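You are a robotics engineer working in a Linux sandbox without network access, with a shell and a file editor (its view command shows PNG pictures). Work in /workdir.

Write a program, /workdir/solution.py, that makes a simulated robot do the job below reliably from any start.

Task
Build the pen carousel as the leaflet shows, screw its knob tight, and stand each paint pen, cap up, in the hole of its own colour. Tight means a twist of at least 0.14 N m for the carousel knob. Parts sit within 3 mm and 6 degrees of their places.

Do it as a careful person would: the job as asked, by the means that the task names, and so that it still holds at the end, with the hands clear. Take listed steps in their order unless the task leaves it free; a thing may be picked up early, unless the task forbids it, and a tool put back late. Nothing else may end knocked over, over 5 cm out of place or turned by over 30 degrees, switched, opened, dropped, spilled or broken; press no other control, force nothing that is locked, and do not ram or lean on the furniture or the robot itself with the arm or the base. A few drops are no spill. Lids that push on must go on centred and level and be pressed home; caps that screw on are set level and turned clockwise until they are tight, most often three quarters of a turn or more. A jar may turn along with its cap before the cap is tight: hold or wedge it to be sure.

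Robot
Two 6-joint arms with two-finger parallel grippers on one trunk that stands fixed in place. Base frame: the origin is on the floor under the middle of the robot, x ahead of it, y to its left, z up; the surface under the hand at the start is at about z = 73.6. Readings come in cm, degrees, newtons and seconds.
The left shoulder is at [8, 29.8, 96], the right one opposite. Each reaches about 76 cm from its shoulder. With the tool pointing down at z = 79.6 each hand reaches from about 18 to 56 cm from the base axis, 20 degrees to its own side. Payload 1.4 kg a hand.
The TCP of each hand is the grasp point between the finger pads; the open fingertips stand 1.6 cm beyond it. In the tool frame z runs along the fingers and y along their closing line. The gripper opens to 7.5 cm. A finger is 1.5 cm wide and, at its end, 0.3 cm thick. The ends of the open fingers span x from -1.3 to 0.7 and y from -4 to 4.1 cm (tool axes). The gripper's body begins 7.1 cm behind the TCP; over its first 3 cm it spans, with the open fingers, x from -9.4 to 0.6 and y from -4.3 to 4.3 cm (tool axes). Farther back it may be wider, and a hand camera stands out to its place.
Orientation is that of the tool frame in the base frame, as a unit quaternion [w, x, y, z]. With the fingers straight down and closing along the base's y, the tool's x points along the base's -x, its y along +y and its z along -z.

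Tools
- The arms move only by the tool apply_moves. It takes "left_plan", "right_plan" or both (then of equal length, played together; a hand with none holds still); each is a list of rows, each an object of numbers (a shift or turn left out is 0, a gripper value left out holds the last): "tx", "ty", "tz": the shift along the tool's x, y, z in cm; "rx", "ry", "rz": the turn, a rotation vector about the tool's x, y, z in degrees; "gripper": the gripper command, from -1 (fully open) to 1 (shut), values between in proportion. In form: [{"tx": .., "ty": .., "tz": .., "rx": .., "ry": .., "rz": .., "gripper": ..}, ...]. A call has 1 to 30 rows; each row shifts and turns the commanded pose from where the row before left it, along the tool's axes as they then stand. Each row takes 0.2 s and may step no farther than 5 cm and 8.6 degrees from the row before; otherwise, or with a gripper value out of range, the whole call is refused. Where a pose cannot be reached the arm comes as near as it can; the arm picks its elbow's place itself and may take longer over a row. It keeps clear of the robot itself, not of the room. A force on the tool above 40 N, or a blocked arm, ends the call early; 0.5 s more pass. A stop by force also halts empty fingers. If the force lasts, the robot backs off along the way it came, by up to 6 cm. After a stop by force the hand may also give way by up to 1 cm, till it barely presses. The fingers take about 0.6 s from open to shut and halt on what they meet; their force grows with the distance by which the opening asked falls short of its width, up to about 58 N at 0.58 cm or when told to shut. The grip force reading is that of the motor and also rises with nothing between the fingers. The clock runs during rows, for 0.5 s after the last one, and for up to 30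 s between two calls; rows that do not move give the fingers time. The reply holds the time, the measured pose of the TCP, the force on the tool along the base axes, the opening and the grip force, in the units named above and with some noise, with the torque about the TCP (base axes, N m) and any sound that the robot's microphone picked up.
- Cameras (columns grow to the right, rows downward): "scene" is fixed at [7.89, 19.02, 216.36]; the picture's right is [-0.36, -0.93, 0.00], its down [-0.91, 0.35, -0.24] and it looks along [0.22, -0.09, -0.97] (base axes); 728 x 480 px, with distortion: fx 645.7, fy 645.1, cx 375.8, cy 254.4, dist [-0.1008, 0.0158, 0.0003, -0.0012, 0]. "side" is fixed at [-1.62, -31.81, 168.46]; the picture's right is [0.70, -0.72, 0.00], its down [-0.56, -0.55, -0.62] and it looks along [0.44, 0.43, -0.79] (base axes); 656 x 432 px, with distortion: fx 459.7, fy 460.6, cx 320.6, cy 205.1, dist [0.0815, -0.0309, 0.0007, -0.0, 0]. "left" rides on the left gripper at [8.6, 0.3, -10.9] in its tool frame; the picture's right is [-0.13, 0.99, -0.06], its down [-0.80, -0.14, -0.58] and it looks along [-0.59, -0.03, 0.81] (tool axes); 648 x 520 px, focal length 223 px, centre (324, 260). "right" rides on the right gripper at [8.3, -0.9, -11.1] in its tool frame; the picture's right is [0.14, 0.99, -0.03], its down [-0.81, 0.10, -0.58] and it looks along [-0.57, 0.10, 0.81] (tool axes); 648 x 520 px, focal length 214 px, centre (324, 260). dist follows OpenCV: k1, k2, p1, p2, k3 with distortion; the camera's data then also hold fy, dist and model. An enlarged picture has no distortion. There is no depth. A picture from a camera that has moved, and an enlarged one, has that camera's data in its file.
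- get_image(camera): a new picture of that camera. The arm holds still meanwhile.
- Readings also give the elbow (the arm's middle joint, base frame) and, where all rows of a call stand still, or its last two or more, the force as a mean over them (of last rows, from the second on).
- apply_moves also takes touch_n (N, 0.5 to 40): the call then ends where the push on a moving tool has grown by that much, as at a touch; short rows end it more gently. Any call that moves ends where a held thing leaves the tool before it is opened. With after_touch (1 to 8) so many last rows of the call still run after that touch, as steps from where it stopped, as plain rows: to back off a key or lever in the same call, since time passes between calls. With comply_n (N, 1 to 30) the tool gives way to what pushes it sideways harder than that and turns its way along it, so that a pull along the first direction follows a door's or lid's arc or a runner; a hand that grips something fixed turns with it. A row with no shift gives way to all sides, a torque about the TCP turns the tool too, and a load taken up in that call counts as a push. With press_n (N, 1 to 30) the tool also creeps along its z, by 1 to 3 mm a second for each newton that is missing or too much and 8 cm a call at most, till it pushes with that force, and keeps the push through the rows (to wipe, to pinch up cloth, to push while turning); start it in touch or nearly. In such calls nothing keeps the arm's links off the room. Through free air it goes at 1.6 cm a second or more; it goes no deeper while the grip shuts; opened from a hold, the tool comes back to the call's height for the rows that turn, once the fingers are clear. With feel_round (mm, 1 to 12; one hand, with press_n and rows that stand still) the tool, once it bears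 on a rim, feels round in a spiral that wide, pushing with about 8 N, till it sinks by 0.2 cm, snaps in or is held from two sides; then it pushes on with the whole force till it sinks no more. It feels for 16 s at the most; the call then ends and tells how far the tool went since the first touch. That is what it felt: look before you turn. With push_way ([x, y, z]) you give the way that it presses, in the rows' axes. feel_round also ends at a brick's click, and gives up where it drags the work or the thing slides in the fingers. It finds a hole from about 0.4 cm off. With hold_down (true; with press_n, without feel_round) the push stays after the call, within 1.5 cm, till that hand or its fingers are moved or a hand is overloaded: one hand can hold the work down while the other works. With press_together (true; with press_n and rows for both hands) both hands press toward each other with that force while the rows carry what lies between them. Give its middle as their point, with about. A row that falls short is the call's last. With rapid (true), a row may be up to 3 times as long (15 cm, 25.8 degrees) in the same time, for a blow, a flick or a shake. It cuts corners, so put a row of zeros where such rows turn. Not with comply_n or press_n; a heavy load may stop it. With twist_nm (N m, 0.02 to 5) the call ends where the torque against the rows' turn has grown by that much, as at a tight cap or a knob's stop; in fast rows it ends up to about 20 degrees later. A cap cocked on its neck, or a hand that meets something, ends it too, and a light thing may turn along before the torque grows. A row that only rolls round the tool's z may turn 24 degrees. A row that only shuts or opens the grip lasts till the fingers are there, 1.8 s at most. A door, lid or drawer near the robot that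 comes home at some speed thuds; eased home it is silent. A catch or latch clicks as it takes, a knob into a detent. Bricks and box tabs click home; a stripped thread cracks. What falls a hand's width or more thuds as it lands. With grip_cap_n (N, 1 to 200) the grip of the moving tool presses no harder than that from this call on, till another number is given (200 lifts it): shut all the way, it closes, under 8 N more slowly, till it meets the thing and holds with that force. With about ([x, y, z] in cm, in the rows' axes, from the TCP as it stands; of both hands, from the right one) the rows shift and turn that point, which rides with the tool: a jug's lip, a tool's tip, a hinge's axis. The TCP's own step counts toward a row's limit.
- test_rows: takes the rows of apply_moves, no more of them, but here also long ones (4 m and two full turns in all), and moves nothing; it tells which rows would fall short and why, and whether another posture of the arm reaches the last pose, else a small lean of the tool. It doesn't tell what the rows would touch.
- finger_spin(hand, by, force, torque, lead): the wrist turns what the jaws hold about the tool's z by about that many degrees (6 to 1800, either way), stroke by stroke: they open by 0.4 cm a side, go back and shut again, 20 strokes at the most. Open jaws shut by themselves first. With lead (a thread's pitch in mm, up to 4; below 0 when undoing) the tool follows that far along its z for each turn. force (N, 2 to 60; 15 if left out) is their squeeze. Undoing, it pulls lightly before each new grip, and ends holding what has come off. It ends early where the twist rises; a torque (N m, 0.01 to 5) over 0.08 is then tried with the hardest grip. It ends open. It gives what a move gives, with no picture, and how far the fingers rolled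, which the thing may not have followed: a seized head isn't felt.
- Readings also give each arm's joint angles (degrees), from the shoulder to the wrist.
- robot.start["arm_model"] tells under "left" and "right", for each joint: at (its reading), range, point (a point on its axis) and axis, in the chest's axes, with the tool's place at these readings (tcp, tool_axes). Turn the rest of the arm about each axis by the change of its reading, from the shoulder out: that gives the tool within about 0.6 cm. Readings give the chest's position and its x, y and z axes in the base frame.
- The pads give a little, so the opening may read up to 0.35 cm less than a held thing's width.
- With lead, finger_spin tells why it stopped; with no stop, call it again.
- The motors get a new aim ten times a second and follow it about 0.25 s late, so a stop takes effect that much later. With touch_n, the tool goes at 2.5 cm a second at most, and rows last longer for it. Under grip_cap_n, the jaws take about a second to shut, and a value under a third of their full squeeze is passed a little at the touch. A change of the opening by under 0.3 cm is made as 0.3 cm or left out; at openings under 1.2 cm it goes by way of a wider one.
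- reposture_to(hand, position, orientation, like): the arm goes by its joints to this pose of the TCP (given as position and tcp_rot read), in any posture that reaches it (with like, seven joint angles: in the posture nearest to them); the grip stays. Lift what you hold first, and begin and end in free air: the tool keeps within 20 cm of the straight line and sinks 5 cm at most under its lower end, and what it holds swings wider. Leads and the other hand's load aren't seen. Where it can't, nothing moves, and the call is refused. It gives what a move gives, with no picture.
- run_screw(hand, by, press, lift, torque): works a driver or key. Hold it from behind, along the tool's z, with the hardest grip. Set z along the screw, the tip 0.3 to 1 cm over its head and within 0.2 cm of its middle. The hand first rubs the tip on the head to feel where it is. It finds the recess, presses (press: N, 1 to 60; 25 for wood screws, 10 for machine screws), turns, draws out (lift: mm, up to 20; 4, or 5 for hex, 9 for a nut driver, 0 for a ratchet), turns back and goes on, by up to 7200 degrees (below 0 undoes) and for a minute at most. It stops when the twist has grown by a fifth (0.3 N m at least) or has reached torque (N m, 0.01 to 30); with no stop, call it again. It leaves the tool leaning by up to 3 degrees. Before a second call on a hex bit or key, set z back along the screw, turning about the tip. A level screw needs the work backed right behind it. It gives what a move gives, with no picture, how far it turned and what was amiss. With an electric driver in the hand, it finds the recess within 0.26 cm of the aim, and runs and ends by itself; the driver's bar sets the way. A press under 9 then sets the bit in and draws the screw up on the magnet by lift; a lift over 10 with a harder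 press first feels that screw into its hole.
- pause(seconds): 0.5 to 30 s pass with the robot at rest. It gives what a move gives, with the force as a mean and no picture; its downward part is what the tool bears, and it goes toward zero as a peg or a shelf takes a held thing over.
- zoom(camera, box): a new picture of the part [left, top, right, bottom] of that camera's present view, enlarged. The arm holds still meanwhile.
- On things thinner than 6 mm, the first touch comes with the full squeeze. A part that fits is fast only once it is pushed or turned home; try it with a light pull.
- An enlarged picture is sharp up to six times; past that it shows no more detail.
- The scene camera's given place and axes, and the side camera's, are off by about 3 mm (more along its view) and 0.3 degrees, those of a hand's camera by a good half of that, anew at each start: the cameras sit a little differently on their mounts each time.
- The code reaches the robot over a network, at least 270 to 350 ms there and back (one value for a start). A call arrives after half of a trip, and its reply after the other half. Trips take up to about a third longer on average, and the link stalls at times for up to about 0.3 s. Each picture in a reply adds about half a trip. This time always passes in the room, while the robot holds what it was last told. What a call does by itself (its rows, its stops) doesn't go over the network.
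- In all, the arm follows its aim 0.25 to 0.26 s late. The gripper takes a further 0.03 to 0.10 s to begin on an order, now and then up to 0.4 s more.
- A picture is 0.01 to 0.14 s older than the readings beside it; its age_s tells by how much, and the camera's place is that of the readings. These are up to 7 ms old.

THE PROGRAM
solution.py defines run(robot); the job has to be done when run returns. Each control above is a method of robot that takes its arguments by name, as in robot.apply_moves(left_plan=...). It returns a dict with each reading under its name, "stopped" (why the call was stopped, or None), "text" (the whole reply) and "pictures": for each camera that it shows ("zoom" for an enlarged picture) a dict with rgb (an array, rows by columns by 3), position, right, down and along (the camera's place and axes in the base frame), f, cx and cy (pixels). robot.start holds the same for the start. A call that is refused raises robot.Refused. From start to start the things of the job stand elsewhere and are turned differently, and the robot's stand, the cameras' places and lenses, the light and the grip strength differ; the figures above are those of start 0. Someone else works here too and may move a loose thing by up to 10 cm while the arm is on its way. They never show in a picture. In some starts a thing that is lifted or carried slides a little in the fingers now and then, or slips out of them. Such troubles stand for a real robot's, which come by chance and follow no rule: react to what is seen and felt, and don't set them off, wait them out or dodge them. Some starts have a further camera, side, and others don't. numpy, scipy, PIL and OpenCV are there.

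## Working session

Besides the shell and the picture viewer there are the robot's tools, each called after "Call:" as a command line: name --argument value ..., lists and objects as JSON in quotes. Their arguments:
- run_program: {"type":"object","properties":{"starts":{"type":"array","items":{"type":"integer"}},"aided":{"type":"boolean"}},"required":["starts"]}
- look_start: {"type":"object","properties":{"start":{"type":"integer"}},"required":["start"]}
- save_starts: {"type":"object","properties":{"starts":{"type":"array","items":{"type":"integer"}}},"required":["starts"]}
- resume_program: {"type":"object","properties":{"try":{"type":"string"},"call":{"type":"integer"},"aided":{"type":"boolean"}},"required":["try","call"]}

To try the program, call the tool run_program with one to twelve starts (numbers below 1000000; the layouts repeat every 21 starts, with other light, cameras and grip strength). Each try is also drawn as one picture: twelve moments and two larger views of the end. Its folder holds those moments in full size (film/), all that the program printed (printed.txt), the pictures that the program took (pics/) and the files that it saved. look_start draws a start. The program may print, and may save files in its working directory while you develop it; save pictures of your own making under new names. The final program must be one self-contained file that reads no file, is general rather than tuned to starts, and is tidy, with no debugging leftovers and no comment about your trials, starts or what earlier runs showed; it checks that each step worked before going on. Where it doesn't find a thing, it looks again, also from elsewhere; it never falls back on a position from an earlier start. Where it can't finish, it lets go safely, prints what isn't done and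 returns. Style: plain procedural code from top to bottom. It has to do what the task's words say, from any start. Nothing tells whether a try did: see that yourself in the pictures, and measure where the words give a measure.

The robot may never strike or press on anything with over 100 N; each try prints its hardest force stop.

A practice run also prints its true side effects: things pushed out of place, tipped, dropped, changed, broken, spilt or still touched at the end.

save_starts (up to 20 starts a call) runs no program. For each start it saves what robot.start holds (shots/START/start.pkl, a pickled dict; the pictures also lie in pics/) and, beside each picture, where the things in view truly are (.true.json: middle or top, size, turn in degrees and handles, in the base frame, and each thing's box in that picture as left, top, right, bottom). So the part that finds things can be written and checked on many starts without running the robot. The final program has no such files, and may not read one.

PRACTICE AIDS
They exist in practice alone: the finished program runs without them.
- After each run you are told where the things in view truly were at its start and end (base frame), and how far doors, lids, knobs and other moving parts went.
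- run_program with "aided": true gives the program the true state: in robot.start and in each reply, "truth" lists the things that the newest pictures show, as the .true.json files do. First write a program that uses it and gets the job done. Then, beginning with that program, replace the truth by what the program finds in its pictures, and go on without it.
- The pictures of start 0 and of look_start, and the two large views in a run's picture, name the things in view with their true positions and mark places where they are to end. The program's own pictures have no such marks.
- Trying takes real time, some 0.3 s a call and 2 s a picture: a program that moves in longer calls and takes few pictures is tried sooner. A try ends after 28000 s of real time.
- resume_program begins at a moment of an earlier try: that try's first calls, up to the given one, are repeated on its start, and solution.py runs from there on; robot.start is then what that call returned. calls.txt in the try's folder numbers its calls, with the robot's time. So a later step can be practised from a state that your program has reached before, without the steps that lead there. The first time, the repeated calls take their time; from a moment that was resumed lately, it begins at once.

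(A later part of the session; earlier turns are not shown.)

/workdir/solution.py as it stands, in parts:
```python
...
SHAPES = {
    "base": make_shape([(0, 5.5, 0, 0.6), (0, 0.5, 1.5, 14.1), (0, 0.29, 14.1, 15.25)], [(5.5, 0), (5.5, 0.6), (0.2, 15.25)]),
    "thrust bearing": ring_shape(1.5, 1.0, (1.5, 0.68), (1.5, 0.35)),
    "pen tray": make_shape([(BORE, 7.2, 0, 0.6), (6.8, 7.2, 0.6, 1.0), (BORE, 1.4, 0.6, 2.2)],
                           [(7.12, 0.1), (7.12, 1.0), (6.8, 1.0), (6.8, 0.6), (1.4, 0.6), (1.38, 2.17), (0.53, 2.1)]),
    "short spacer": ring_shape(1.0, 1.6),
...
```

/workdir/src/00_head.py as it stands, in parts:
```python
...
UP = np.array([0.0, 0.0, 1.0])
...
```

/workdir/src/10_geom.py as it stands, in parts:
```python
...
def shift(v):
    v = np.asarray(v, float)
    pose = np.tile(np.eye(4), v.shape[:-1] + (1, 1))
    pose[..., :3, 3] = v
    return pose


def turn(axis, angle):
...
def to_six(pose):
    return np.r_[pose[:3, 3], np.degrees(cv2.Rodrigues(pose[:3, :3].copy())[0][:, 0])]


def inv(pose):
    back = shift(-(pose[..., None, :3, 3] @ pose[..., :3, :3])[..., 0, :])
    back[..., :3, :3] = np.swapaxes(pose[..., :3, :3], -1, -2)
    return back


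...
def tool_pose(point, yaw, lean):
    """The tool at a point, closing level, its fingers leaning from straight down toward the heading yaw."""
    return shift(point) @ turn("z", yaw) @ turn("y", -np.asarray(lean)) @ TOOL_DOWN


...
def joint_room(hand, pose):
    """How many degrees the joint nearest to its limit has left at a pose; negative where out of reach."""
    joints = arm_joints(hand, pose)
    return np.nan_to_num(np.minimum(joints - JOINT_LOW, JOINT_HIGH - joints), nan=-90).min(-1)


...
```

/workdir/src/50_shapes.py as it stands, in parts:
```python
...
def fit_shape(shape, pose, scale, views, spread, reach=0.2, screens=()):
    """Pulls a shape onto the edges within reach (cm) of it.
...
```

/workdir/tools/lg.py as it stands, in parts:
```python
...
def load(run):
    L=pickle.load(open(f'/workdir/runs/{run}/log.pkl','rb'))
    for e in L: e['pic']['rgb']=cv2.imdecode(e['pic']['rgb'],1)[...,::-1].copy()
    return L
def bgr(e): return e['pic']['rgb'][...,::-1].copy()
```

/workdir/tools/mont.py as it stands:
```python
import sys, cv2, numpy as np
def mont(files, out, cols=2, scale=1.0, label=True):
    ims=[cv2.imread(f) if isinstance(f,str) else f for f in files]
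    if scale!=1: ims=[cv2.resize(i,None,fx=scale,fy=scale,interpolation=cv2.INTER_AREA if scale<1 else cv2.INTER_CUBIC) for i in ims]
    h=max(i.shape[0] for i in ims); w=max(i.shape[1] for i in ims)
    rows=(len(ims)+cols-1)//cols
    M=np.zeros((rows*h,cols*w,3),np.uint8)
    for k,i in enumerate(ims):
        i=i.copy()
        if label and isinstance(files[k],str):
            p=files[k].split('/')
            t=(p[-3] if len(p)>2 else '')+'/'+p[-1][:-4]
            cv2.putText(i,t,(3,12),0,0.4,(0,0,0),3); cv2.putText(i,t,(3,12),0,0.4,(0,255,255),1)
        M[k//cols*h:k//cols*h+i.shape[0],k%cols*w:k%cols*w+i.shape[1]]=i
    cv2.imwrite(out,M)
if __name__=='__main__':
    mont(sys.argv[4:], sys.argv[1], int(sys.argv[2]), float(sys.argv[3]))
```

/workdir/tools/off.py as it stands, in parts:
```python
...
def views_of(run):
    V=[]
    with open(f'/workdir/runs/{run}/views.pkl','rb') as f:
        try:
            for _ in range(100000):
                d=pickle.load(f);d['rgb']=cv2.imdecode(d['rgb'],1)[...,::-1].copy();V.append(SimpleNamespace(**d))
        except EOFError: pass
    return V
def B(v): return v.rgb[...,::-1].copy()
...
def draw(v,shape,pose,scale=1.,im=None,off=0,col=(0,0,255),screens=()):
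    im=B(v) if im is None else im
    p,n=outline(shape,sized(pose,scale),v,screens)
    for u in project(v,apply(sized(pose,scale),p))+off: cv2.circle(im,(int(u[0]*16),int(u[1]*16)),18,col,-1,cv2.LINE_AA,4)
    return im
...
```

View /workdir/start0/pics/000_scene.png

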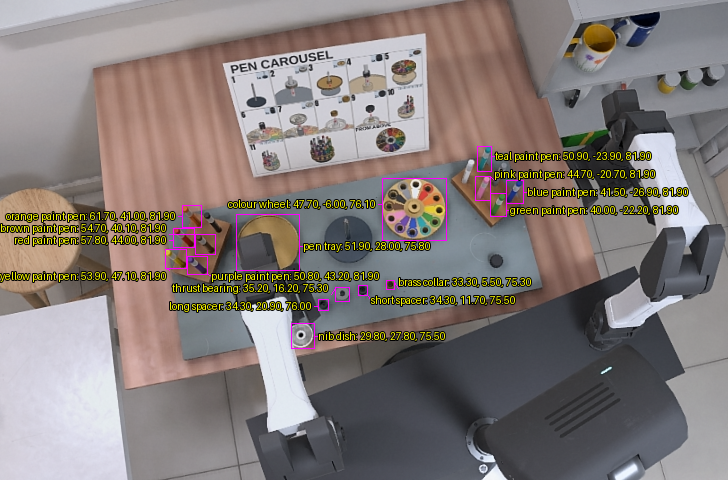

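```bash
cd /workdir/tools && ls ../runs ../runs/S21 && cat lg.py && python3 -c "
from off import *
L=load('S21');print([(e['cam'],e['tag']) for e in L])
J=pickle.load(open('jobs.pkl','rb'));print(vars(J[21]).keys())
for i,j in J.items(): print(i%21,to_six(j.base),round(j.scale,3),j.mat_edges,[to_six(r)[[0,1,5]] for r in j.racks])
"
```

```text
../runs:
002_start0
003_start0
004_start0
005_start0
005_start1
005_start5
006_start21
006_start22
006_start23
006_start24
006_start25
006_start26
006_start27
006_start28
006_start29
006_start30
006_start31
006_start32
007_start33
007_start34
007_start35
007_start36
007_start37
007_start38
007_start39
007_start40
008_start0
008_start1
008_start5
009_start0
010_start0
011_start0
012_start0
013_start0
014_start0
015_start0
015_start1
015_start5
S21
S22
S23
S24
S25
S26
S27
S28
S29
S30
S31
S32
S33
S34
S35
S36
S37
S38
S39
S40

../runs/S21:
cal.pkl
calls.txt
film
film.png
log.pkl
printed.txt
solution.py
import pickle, cv2, numpy as np, sys
sys.path.insert(0,'/workdir/dev'); sys.path.insert(0,'/workdir/tools')
from mont import mont
def load(run):
    L=pickle.load(open(f'/workdir/runs/{run}/log.pkl','rb'))
    for e in L: e['pic']['rgb']=cv2.imdecode(e['pic']['rgb'],1)[...,::-1].copy()
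    return L
def bgr(e): return e['pic']['rgb'][...,::-1].copy()
[('scene', 'full'), ('scene', 'tile'), ('scene', 'tile'), ('scene', 'tile'), ('scene', 'tile'), ('scene', 'tile'), ('scene', 'tile'), ('scene', 'tile'), ('scene', 'tile'), ('scene', 'tile'), ('scene', 'wheel'), ('scene', 'tray'), ('scene', 'base'), ('scene', 'rack'), ('scene', 'rack'), ('scene', 'leaflet'), ('left', 'cal'), ('left', 'cal'), ('left', 'cal'), ('left', 'cal'), ('left', 'base'), ('left', 'cal'), ('left', 'cal'), ('left', 'long'), ('left', 'dish'), ('left', 'cal'), ('left', 'cal'), ('left', 'cal'), ('left', 'base'), ('left', 'cal'), ('left', 'cal'), ('left', 'cal'), ('right', 'cal'), ('right', 'cal'), ('right', 'cal'), ('right', 'cal'), ('right', 'base'), ('right', 'cal'), ('right', 'cal'), ('right', 'long'), ('right', 'dish'), ('right', 'cal'), ('right', 'cal'), ('right', 'cal'), ('right', 'base'), ('right', 'cal'), ('right', 'cal'), ('right', 'cal')]
dict_keys(['mount', 'z', 'scale', 'errors', 'mat_z', 'mat_edges', 'poses', 'racks', 'base'])
0 [46.04 10.46 74.97 -0.    0.37 -9.6 ] 0.996 [13.7 40.7 19.6 40.7] [array([ 55.63,  42.01, 141.9 ]), array([ 45.05, -22.94,  17.4 ])]
1 [49.31  1.65 74.56 -0.02  0.35 12.9 ] 0.999 [13.4 41.2 19.1 41.2] [array([  59.05,  -33.26, -173.1 ]), array([42.04, 33.83, 12.9 ])]
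2 [40.23 26.46 74.4   0.02  0.39 11.1 ] 1.054 [13.9 38.9 20.  38.9] [array([  38.52,   58.03, -176.4 ]), array([50.56, -6.46, 11.1 ])]
3 [46.16 19.77 74.89  0.02 -0.    9.3 ] 1.07 [13.9 41.8 19.9 41.8] [array([ 45.69,  52.94, 174.3 ]), array([ 53.5 , -13.27, 175.8 ])]
4 [51.69  9.41 74.69 -0.01  0.27  0.3 ] 0.935 [13.3 38.8 19.  38.8] [array([ 52.51,  43.61, 178.8 ]), array([ 52.05, -21.19, 147.3 ])]
5 [ 49.29  -3.44  75.11  -0.27   0.18 -11.4 ] 1.02 [13.8 40.2 19.8 40.1] [array([59.91, 29.  , -6.9 ]), array([ 46.12, -37.38,  -3.9 ])]
6 [47.92  1.38 74.96  0.01  0.49  9.3 ] 0.942 [13.5 40.8 19.1 40.9] [array([ 43.49,  32.78, 112.8 ]), array([  54.81,  -30.22, -179.7 ])]
7 [43.8  17.97 76.53  0.01  0.52 14.7 ] 0.961 [13.6 38.9 19.4 39. ] [array([ 52.35, -12.25,  23.7 ]), array([37.92, 48.27, 32.7 ])]
8 [45.41  1.3  74.42  0.04  0.59 -2.7 ] 0.959 [13.5 38.9 19.2 38.8] [array([ 47.38, -29.23,  19.8 ]), array([47.12, 33.25, 18.3 ])]
9 [48.64  4.26 74.89  0.05  0.37 -8.7 ] 1.055 [13.3 39.3 19.  39.2] [array([ 55.58,  36.38, 169.8 ]), array([ 46.29, -26.95, 168.3 ])]
10 [46.52 12.97 75.14  0.12  0.33 -4.8 ] 0.953 [13.6 40.  19.3 40. ] [array([ 48.07, -19.87,   5.7 ]), array([53.43, 46.31, 17.7 ])]
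11 [48.98 -2.03 74.44 -0.17  0.24  6.9 ] 1.037 [13.9 40.1 19.7 40. ] [array([ 55.8 , -34.25,  96.9 ]), array([ 47.55,  32.24, 176.4 ])]
12 [49.03  3.67 75.38 -0.04  0.06 -4.8 ] 0.963 [13.3 38.9 18.9 39. ] [array([54.12, 34.36, -1.8 ]), array([ 49.05, -28.44,  28.2 ])]
13 [50.65  6.22 74.27 -0.07  0.32 -7.8 ] 0.96 [13.3 40.5 19.  40.5] [array([ 48.39, -26.47,  74.7 ]), array([ 58.04,  36.6 , 155.7 ])]
14 [48.03  1.35 74.8  -0.27  0.41 -7.5 ] 1.029 [13.  39.1 18.5 39. ] [array([ 47.42, -31.66,   7.5 ]), array([56.27, 32.54, -7.5 ])]
15 [49.05  6.16 74.39 -0.05  0.48 -9.9 ] 1.023 [13.3 40.5 19.  40.5] [array([ 59.8 ,  37.48, 152.1 ]), array([ 47.31, -25.92, 167.1 ])]
16 [41.86 32.15 74.25 -0.26  0.58 14.1 ] 1.078 [13.3 39.2 19.  39.2] [array([53.2 ,  4.27, 21.6 ]), array([  39.21,   64.06, -167.4 ])]
17 [47.71  0.7  74.42  0.12  0.28  0.3 ] 0.953 [13.8 39.6 19.6 39.6] [array([48.15, 31.7 ,  0.3 ]), array([ 51.88, -31.28,  87.3 ])]
18 [49.48 -7.27 75.25  0.06  0.57 -4.8 ] 0.968 [13.1 41.1 18.7 41. ] [array([ 48.58, -40.71, 134.7 ]), array([52.16, 25.82, 14.7 ])]
19 [46.29 12.26 76.21 -0.02  0.19 -0.6 ] 0.987 [13.7 40.9 19.6 41. ] [array([ 48.74, -21.37,  36.9 ]), array([47.23, 44.45, -0.6 ])]
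```

```bash
cd /workdir/tools && python3 -c "
from off import *
ims=[]
for i in (21,23,26,29,33,38):
    e=[e for e in load(f'S{i}') if e['tag']=='leaflet'][0];ims.append(bgr(e))
print(ims[0].shape);mont(ims,'../v/a.png',2,1)
"
```

```text
Traceback (most recent call last):
  File "<string>", line 5, in <module>
    e=[e for e in load(f'S{i}') if e['tag']=='leaflet'][0];ims.append(bgr(e))
                                                                      ^^^
NameError: name 'bgr' is not defined
```

View /workdir/v/a.png

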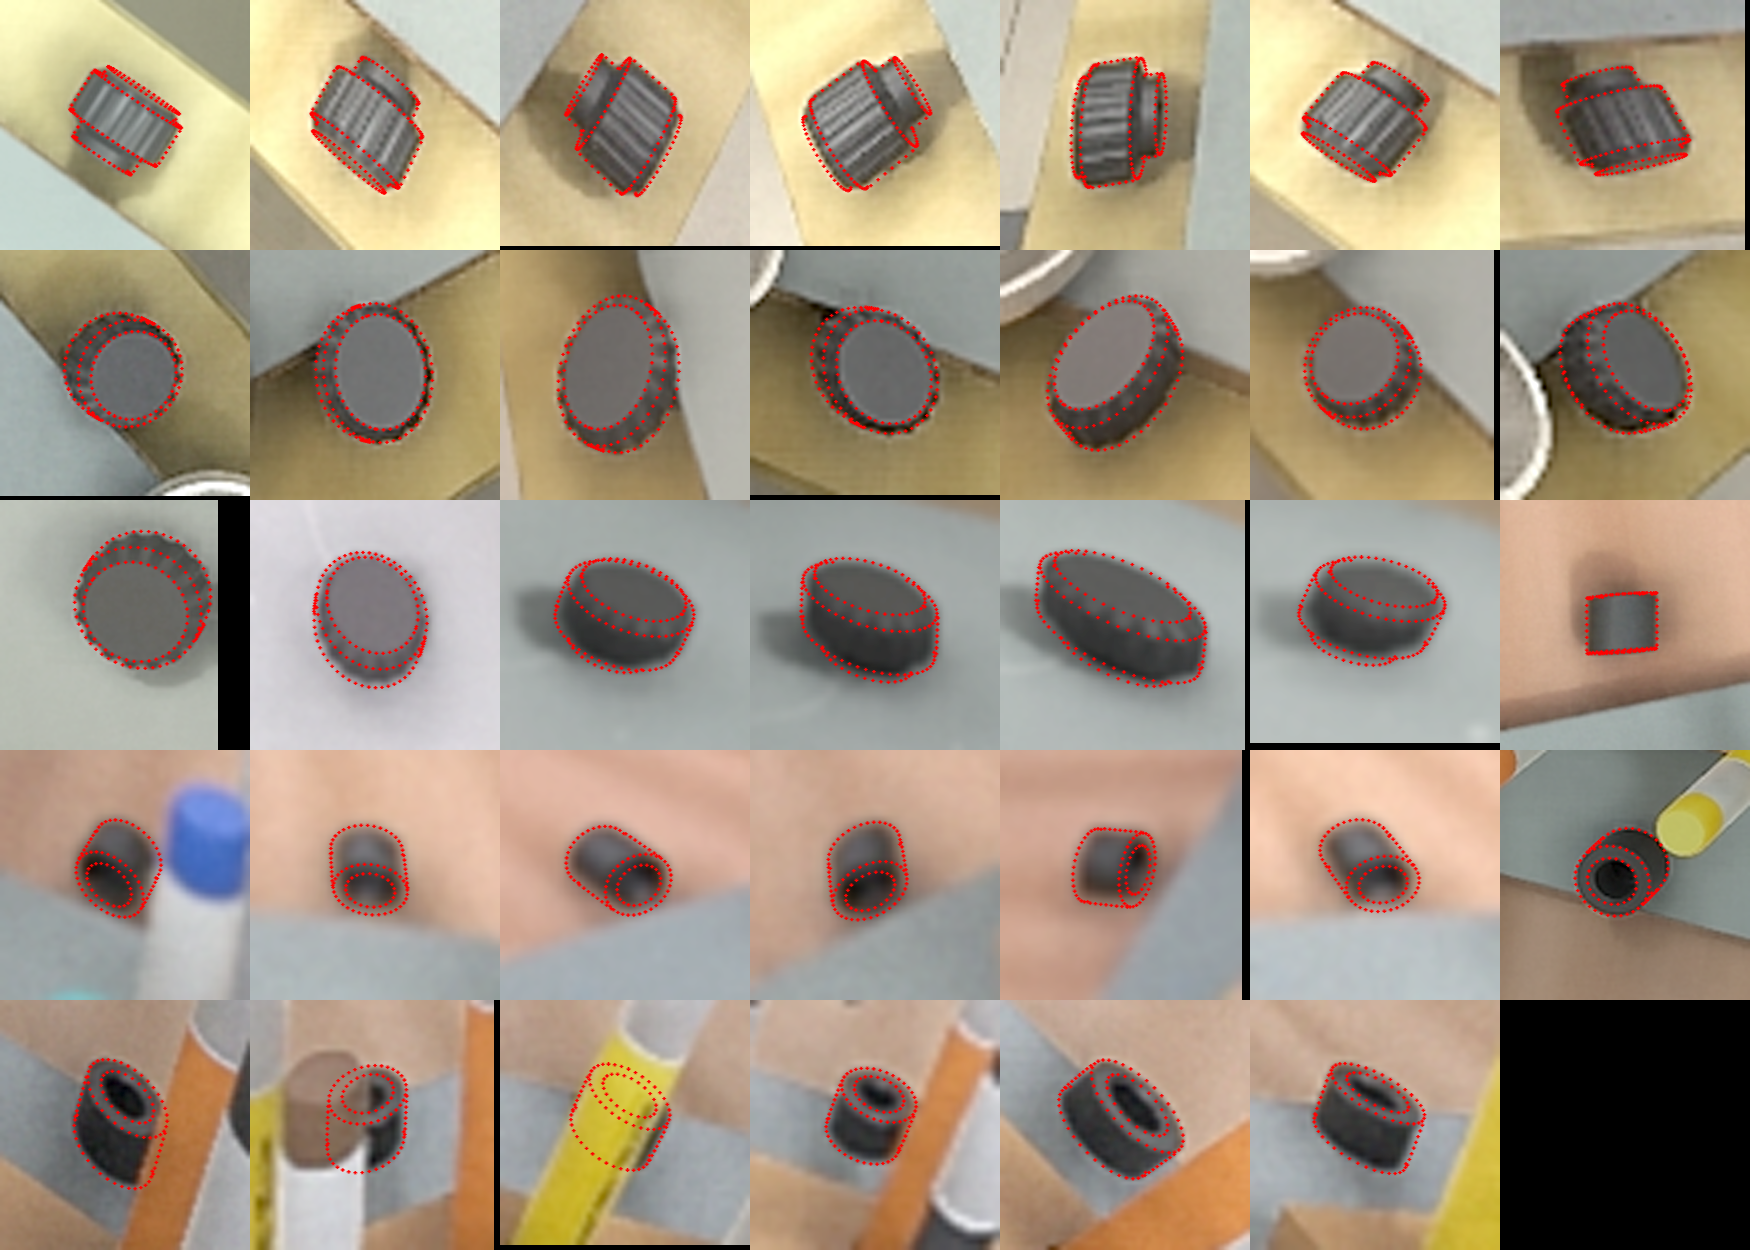

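```bash
cd /workdir/tools && python3 -c "
from off import *
ims=[]
for i in (21,23,26,29,33,38):
    e=[e for e in load(f'S{i}') if e['tag']=='leaflet'][0];ims.append(e['pic']['rgb'][...,::-1].copy())
print(ims[0].shape);mont(ims,'../v/a.png',2,1)
"
```

```text
(479, 728, 3)
```

View /workdir/v/a.png

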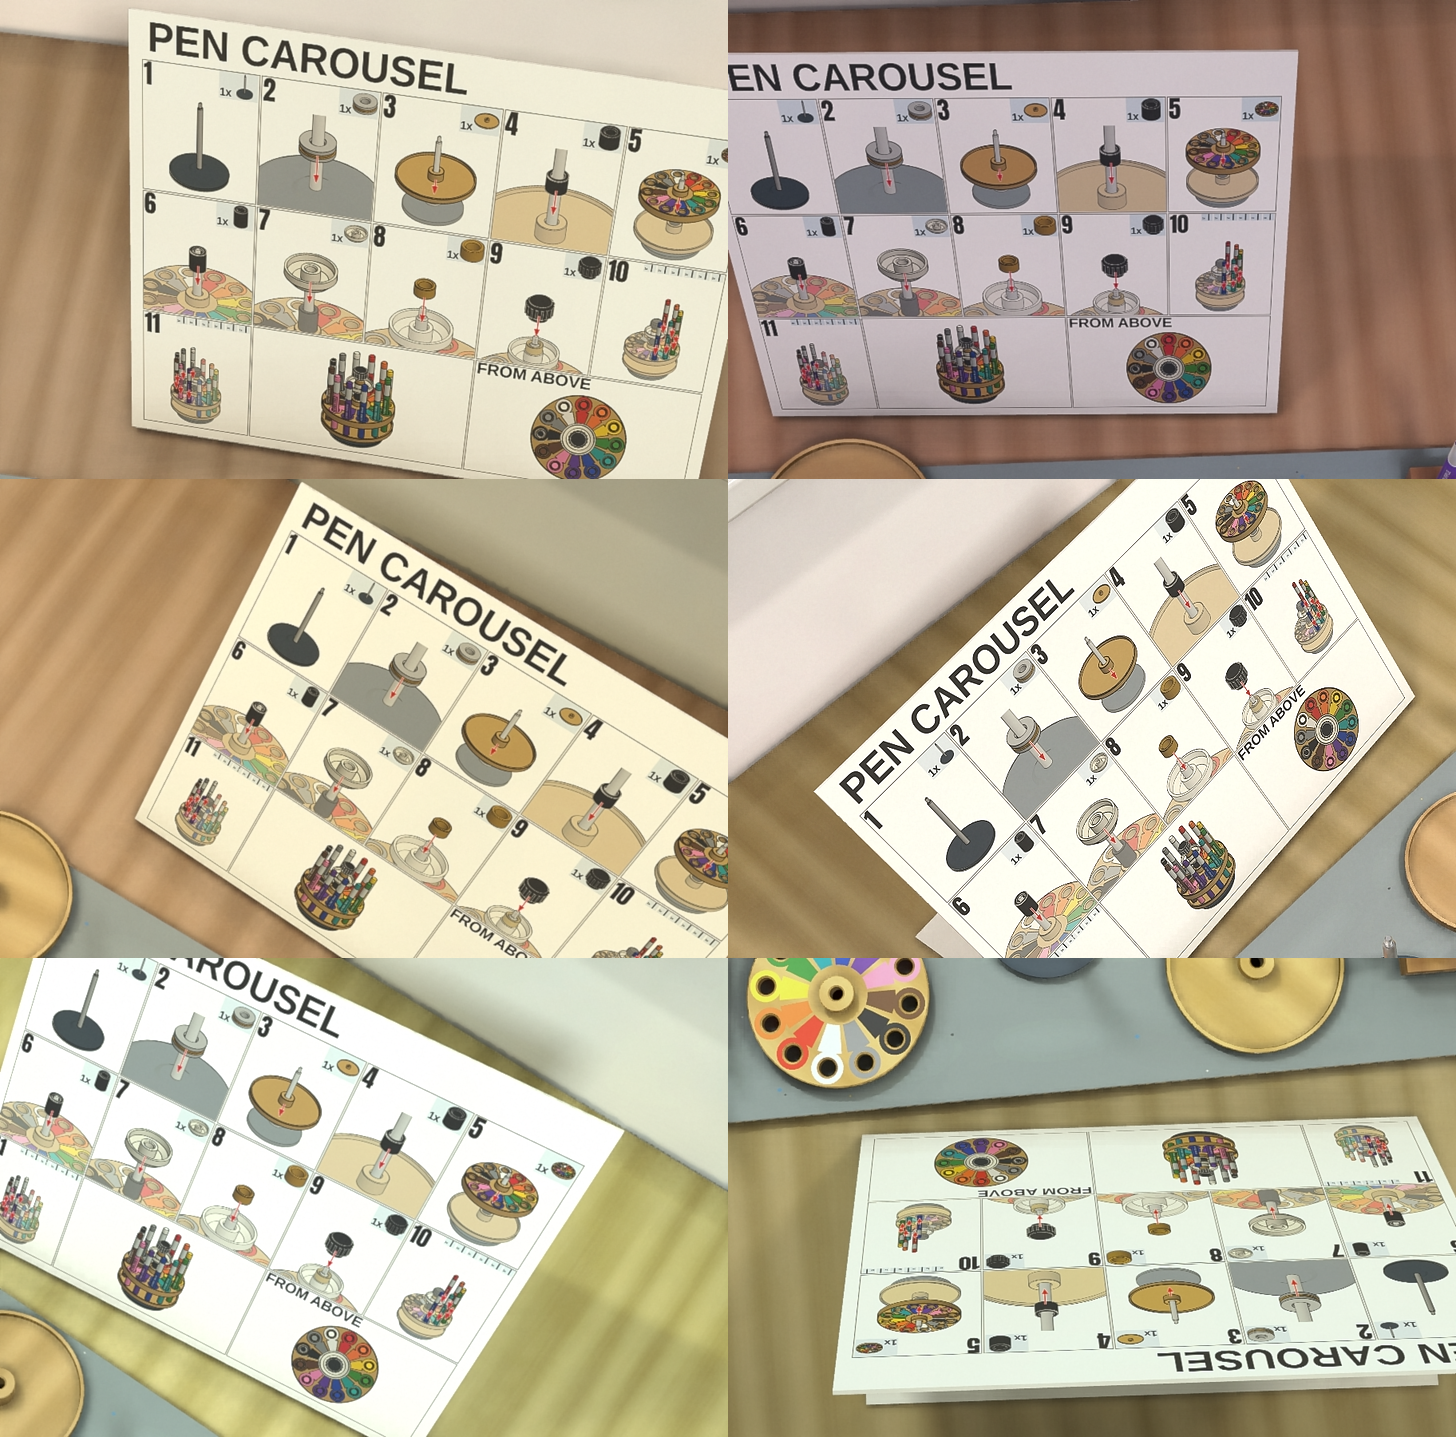

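```bash
cd /workdir/runs && sed -n '/knob/,$p' 013_start0/log.txt | cut -c1-200 | head -24; echo; tail -42 014_start0/log.txt | cut -c1-220; grep -n "stop\|touch" 013_start0/moves.txt 011_start0/moves.txt| cut -c1-260 | head -8; cd ../tools; python3 -c "
from off import *
for z in (76,80,88,92,96,101,105,108):
    print(z,[(l,float(max([r for r in np.arange(20,80,.5) if joint_room('left',tool_pose(np.array([6+r,30,z]),0,l))>2],default=0)),float(min([r for r in np.arange(10,80,.5) if joint_room('left',tool_pose(np.array([6+r,30,z]),0,l))>2],default=0))) for l in (-40,-20,0,20,30,45,60,70)])
"
```

```text
[313 v21] knob at [ 29.53 -18.49  74.49  -0.03   0.6   -0.  ] [0.49 0.47] 0.57 None
[318 v21] gap 2.91
[321 v22] held [ 0.09 -0.06  0.37  0.2  -0.33  2.88] [0.48] 0.38 [0.06 0.04 0.06 0.87 0.4  1.3  0.  ] grip [0.08 0.01 2.19] None
[332 v24] checkpoint knob cpu 1.94 wall 142.63
[334 v24] down [-0.09  0.03  0.19] [0.38, -0.26, -0.11]
[336 v24] down [-0.04  0.1   0.16] [-0.46, 0.07, -0.11]
[338 v24] down [-0.01  0.08  0.14] [-0.16, -0.3, 0.3]
[340 v24] down [-0.05  0.06 -0.04] [0.04, -0.27, -0.56]
[342 v24] down [-0.05  0.06 -0.04] [-0.28, -0.24, 1.18]
[344 v24] down [-0.05  0.05 -0.04] [-0.69, 0.05, 1.11]
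[346 v24] down [-0.02  0.09 -0.05] [-0.43, 0.16, 2.3]
[348 v24] down [-0.01  0.09 -0.05] [-1.18, 0.04, 2.97]
[350 v26] checkpoint on cpu 2.12 wall 240.21
[351 v26] turn 0 0 True [-0.   -0.03 -0.05] [-1.7, 0.8, 2.3] [-0.01, 0.02, 0.08]
[352 v26] turn 0 1 True [-0.02 -0.08 -0.08] [-1.0, 1.3, 2.3] [-0.03, 0.21, 0.03]
[357 v27] turn 1 0 True [ 0.22  0.04 -0.6 ] [2.2, -1.2, -0.6] [0.02, 0.04, 0.05]
[358 v27] turn 1 1 True [ 0.14 -0.23 -0.69] [-0.8, -0.2, -0.2] [-0.19, 0.08, 0.05]
[359 v27] turn 1 2 True [ 0.12 -0.29 -0.69] [-0.7, -0.4, 0.9] [-0.19, 0.27, 0.04]
[360 v27] turn 1 3 True [ 0.07 -0.17 -0.7 ] [-1.8, 0.0, 0.0] [-0.1, 0.09, 0.03]
[365 v28] turn 2 0 True [ 0.18 -0.15 -0.6 ] [0.2, 0.4, 0.6] [-0.16, 0.06, 0.04]
[366 v28] turn 2 1 True [ 0.25 -0.15 -0.55] [1.1, -0.5, 1.7] [-0.06, 0.16, 0.03]
[367 v28] turn 2 2 True [ 0.16 -0.33 -0.59] [0.9, -0.3, 0.1] [-0.12, 0.33, 0.02]
[368 v28] turn 2 3 True [ 0.06 -0.29 -0.61] [-0.5, -0.3, -0.3] [-0.08, 0.23, 0.06]
[373 v29] turn 3 0 True [ 0.22 -0.05 -0.66] [0.2, 0.2, 1.5] [-0.07, -0.02, 0.04]

[496 v4] tighten 3 19.48 [0.12 0.1  0.12] [-0.3, 0.4, -0.2]
[500 v4] tighten 4 16.31 [0.11 0.11 0.09] [0.4, -0.2, 2.3]
[504 v4] tighten 5 12.6 [ 0.01 -0.02  0.01] [-0.4, 0.3, 0.2]
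[508 v4] tighten 6 10.32 [0.08 0.11 0.1 ] [0.7, -0.8, 0.3]
[512 v4] tighten 7 7.6 [0.22 0.12 0.12] [0.3, -0.4, 0.2]
[516 v4] tighten 8 5.06 [0.25 0.26 0.25] [-0.9, -0.8, -0.1]
[520 v4] tighten 9 2.23 [0.17 0.25 0.24] [1.3, 0.0, 1.0]
[524 v4] tighten 10 -0.86 [0.23 0.25 0.25] [-0.3, -0.5, 0.0]
[528 v4] tighten 11 -3.84 [0.19 0.23 0.16] [-0.1, 0.8, 1.3]
[532 v4] tighten 12 -6.94 [0.21 0.2  0.19] [0.8, -0.3, -0.4]
[536 v4] tighten 13 -10.33 [0.19 0.14 0.12] [-0.1, -0.3, 0.3]
[539 v5] checkpoint tight cpu 1.96 wall 1368.35
[543 v7] red paint pen [57.52 44.35 74.71  0.28  0.38 -0.01] [0.76 0.63]
[547 v7] gap 1.17
[548 v7] out True [0.3, 0.0, -1.0]
[551 v8] held [ 0.18  0.09  0.09 -0.15 -0.12 -1.61] [0.86] ([50.7, 6.7, 99.6], 0, 81.0, [92.9, 106.4])
[552 v9] wheel [ -0.09   0.08   6.26   0.77   1.13 -42.38] [0.48] ([46.4, 10.5, 82.5], 0, -133.0, [81.1, 83.9])
[559 v11] ([50.5, 6.5, 89.6], 0, 81.0, [82.9, 96.4])
[560 v11] in True [-0.02  0.01 -0.83] [-0.4, 0.1, -0.3]
[561 v11] in True [ 0.04 -0.03 -4.45] [-0.1, -0.1, 0.0]
[565 v13] stands ([50.6, 6.6, 84.7], 0, 81.0, [77.9, 91.4]) ([46.4, 10.5, 82.5], 0, -133.0, [81.1, 83.9]) ([46.4, 10.4, 78.4], 0, -10.0, [77.3, 79.5])
[565 v13] checkpoint red cpu 2.5 wall 1414.02
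[569 v15] yellow paint pen [53.69 47.37 74.72  0.3   0.55 -0.02] [0.76 0.79]
[572 v15] gap 1.14
[573 v15] out True [-1.0, -0.1, -1.8]
[576 v16] held [ 0.28  0.13  0.16  0.46 -1.64  2.18] [0.75] ([45.4, 4.4, 99.7], 0, -69.0, [92.9, 106.4])
[577 v17] wheel [ -0.     0.14   6.22  -0.06   0.39 -43.04] [0.38] ([46.4, 10.5, 82.5], 0, -133.0, [81.1, 83.9])
[589 v19] ([45.1, 5.0, 89.8], 1, -69.0, [83.1, 96.6])
[590 v19] in True [ 0.04 -0.11 -0.29] [0.2, -0.1, 0.3]
[591 v19] in True [-0.06 -0.14 -4.01] [0.2, 0.5, -0.3]
[595 v21] stands ([45.0, 4.9, 84.7], 0, -69.0, [77.9, 91.4]) ([46.4, 10.5, 82.5], 0, -134.0, [81.1, 83.9]) ([46.4, 10.4, 78.4], 0, -10.0, [77.3, 79.5])
[595 v21] checkpoint yellow cpu 3.05 wall 1470.27
[599 v23] orange paint pen [61.41 41.32 74.69  0.21  0.33 -0.01] [0.66 0.57]
[602 v23] gap 1.14
[603 v23] out True [0.1, -0.7, -0.3]
[606 v24] held [ 0.21  0.08  0.06  0.46 -1.27 -0.1 ] [0.75] ([48.2, 4.8, 99.7], 1, -96.0, [92.9, 106.4])
[607 v25] wheel [  0.42   0.3    6.28   1.39  -0.15 -48.32] [0.22] ([46.4, 10.5, 82.5], 0, -134.0, [81.1, 83.9])
[615 v27] ([48.0, 5.0, 89.7], 2, -96.0, [82.9, 96.4])
[616 v27] in True [ 0.12 -0.07 -0.55] [0.3, -0.2, 0.1]
[617 v27] in True [ 0.15 -0.1  -4.16] [1.3, -0.2, -0.1]
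[621 v29] stands ([48.0, 5.0, 84.7], 0, -96.0, [77.9, 91.4]) ([46.4, 10.5, 82.5], 0, -133.0, [81.1, 83.9]) ([46.5, 10.4, 78.4], 0, -10.0, [77.3, 79.5])
[621 v29] checkpoint orange cpu 3.58 wall 1530.14
013_start0/moves.txt:17:264 l 13 {'touch_n': 6} [46.34, 11.01, 88.5] F [-0.9, 0.6, 0.1] M [-0.03, 0.01, -0.01] gap 5.28 16.8  
013_start0/moves.txt:43:301 l 8 {'touch_n': 6} [46.03, 11.16, 89.8] F [0.2, -0.8, -0.3] M [0.02, 0.04, -0.02] gap 1.66 15.4  
011_start0/moves.txt:50:86 l 4 {'touch_n': 6} [45.82, 11.32, 91.33] F [-0.2, -0.3, -0.1] M [0.02, 0.01, 0.01] gap 2.89 16.1  
011_start0/moves.txt:51:87 l 4 {'touch_n': 6} [45.82, 11.27, 90.34] F [-0.1, -0.4, 0.4] M [-0.01, 0.01, 0.02] gap 2.89 16.5  
011_start0/moves.txt:52:88 l 2 {'touch_n': 6} [45.84, 11.34, 90.06] F [0.4, -0.5, -0.4] M [0.0, 0.01, 0.01] gap 2.89 16.8  
011_start0/moves.txt:53:89 l 3 {'touch_n': 6} [45.83, 11.3, 89.63] F [0.5, -0.6, -0.5] M [0.01, 0.02, -0.02] gap 2.89 16.4  
011_start0/moves.txt:54:90 l 3 {'touch_n': 6} [45.79, 11.26, 89.14] F [1.4, -0.8, -0.1] M [-0.01, 0.04, -0.01] gap 2.89 17.1  
011_start0/moves.txt:55:92 l 13 {'touch_n': 8} [45.75, 11.3, 83.05] F [2.2, -0.6, 0.2] M [0.01, 0.05, -0.02] gap 2.89 16.5  
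76 [(-40, 29.0, 10.0), (-20, 39.5, 10.0), (0, 48.5, 10.0), (20, 57.0, 17.0), (30, 61.5, 21.5), (45, 67.0, 27.5), (60, 71.5, 33.5), (70, 73.5, 44.0)]
80 [(-40, 27.0, 10.0), (-20, 38.5, 10.0), (0, 48.0, 10.0), (20, 56.5, 14.5), (30, 61.0, 19.5), (45, 67.0, 27.0), (60, 72.0, 32.5), (70, 74.0, 39.5)]
88 [(-40, 20.0, 10.0), (-20, 33.0, 10.0), (0, 45.5, 10.0), (20, 54.5, 10.0), (30, 59.0, 10.0), (45, 65.5, 13.5), (60, 71.5, 29.5), (70, 74.0, 34.0)]
92 [(-40, 0.0, 10.0), (-20, 28.0, 10.0), (0, 43.0, 10.0), (20, 53.0, 10.0), (30, 58.0, 10.0), (45, 64.5, 11.5), (60, 70.5, 18.5), (70, 73.5, 31.5)]
96 [(-40, 0.0, 0.0), (-20, 0.0, 0.0), (0, 39.0, 10.0), (20, 51.5, 10.0), (30, 56.0, 10.0), (45, 63.0, 10.0), (60, 69.5, 16.5), (70, 73.0, 20.5)]
101 [(-40, 0.0, 0.0), (-20, 0.0, 0.0), (0, 28.5, 16.5), (20, 48.0, 10.0), (30, 53.0, 10.0), (45, 60.5, 10.0), (60, 67.5, 12.5), (70, 71.5, 18.0)]
105 [(-40, 0.0, 0.0), (-20, 0.0, 0.0), (0, 0.0, 0.0), (20, 43.5, 13.0), (30, 50.5, 10.0), (45, 58.0, 10.0), (60, 65.5, 12.5), (70, 69.5, 14.5)]
108 [(-40, 0.0, 0.0), (-20, 0.0, 0.0), (0, 0.0, 0.0), (20, 38.5, 18.5), (30, 47.5, 12.5), (45, 56.0, 10.0), (60, 63.5, 12.5), (70, 68.0, 14.5)]
```

```bash
cd /workdir/tools && python3 -c "
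from off import *
V=views_of('014_start0');d,_=pickle.load(open('../runs/014_start0/cp_orange.pkl','rb'));ims=[]
for i in (9,25,26,24):
    v=V[i];P=d['base']@shift(6.3*UP)@turn('z',-43);f=fit_shape(SHAPES['colour wheel'],P,1.,[v],[.1,.1,.1,.3,.3,2,0]);print(f.found,to_six(inv(P)@f.pose))
    ims.append(cv2.resize(draw(v,SHAPES['colour wheel'],f.pose) if i!=24 else B(v),(648,520))[::-1,::-1])
mont(ims,'../v/a.png',2,1)
"
```

```text
[0.4] [-0.11  0.01 -0.09 -0.01  0.11  0.49]
[0.35] [-0.15  0.04 -0.1   0.02  0.09 -0.12]
[0.39] [-0.06 -0.02  0.02  0.03 -0.09 -0.5 ]
[0.] [0. 0. 0. 0. 0. 0.]
```

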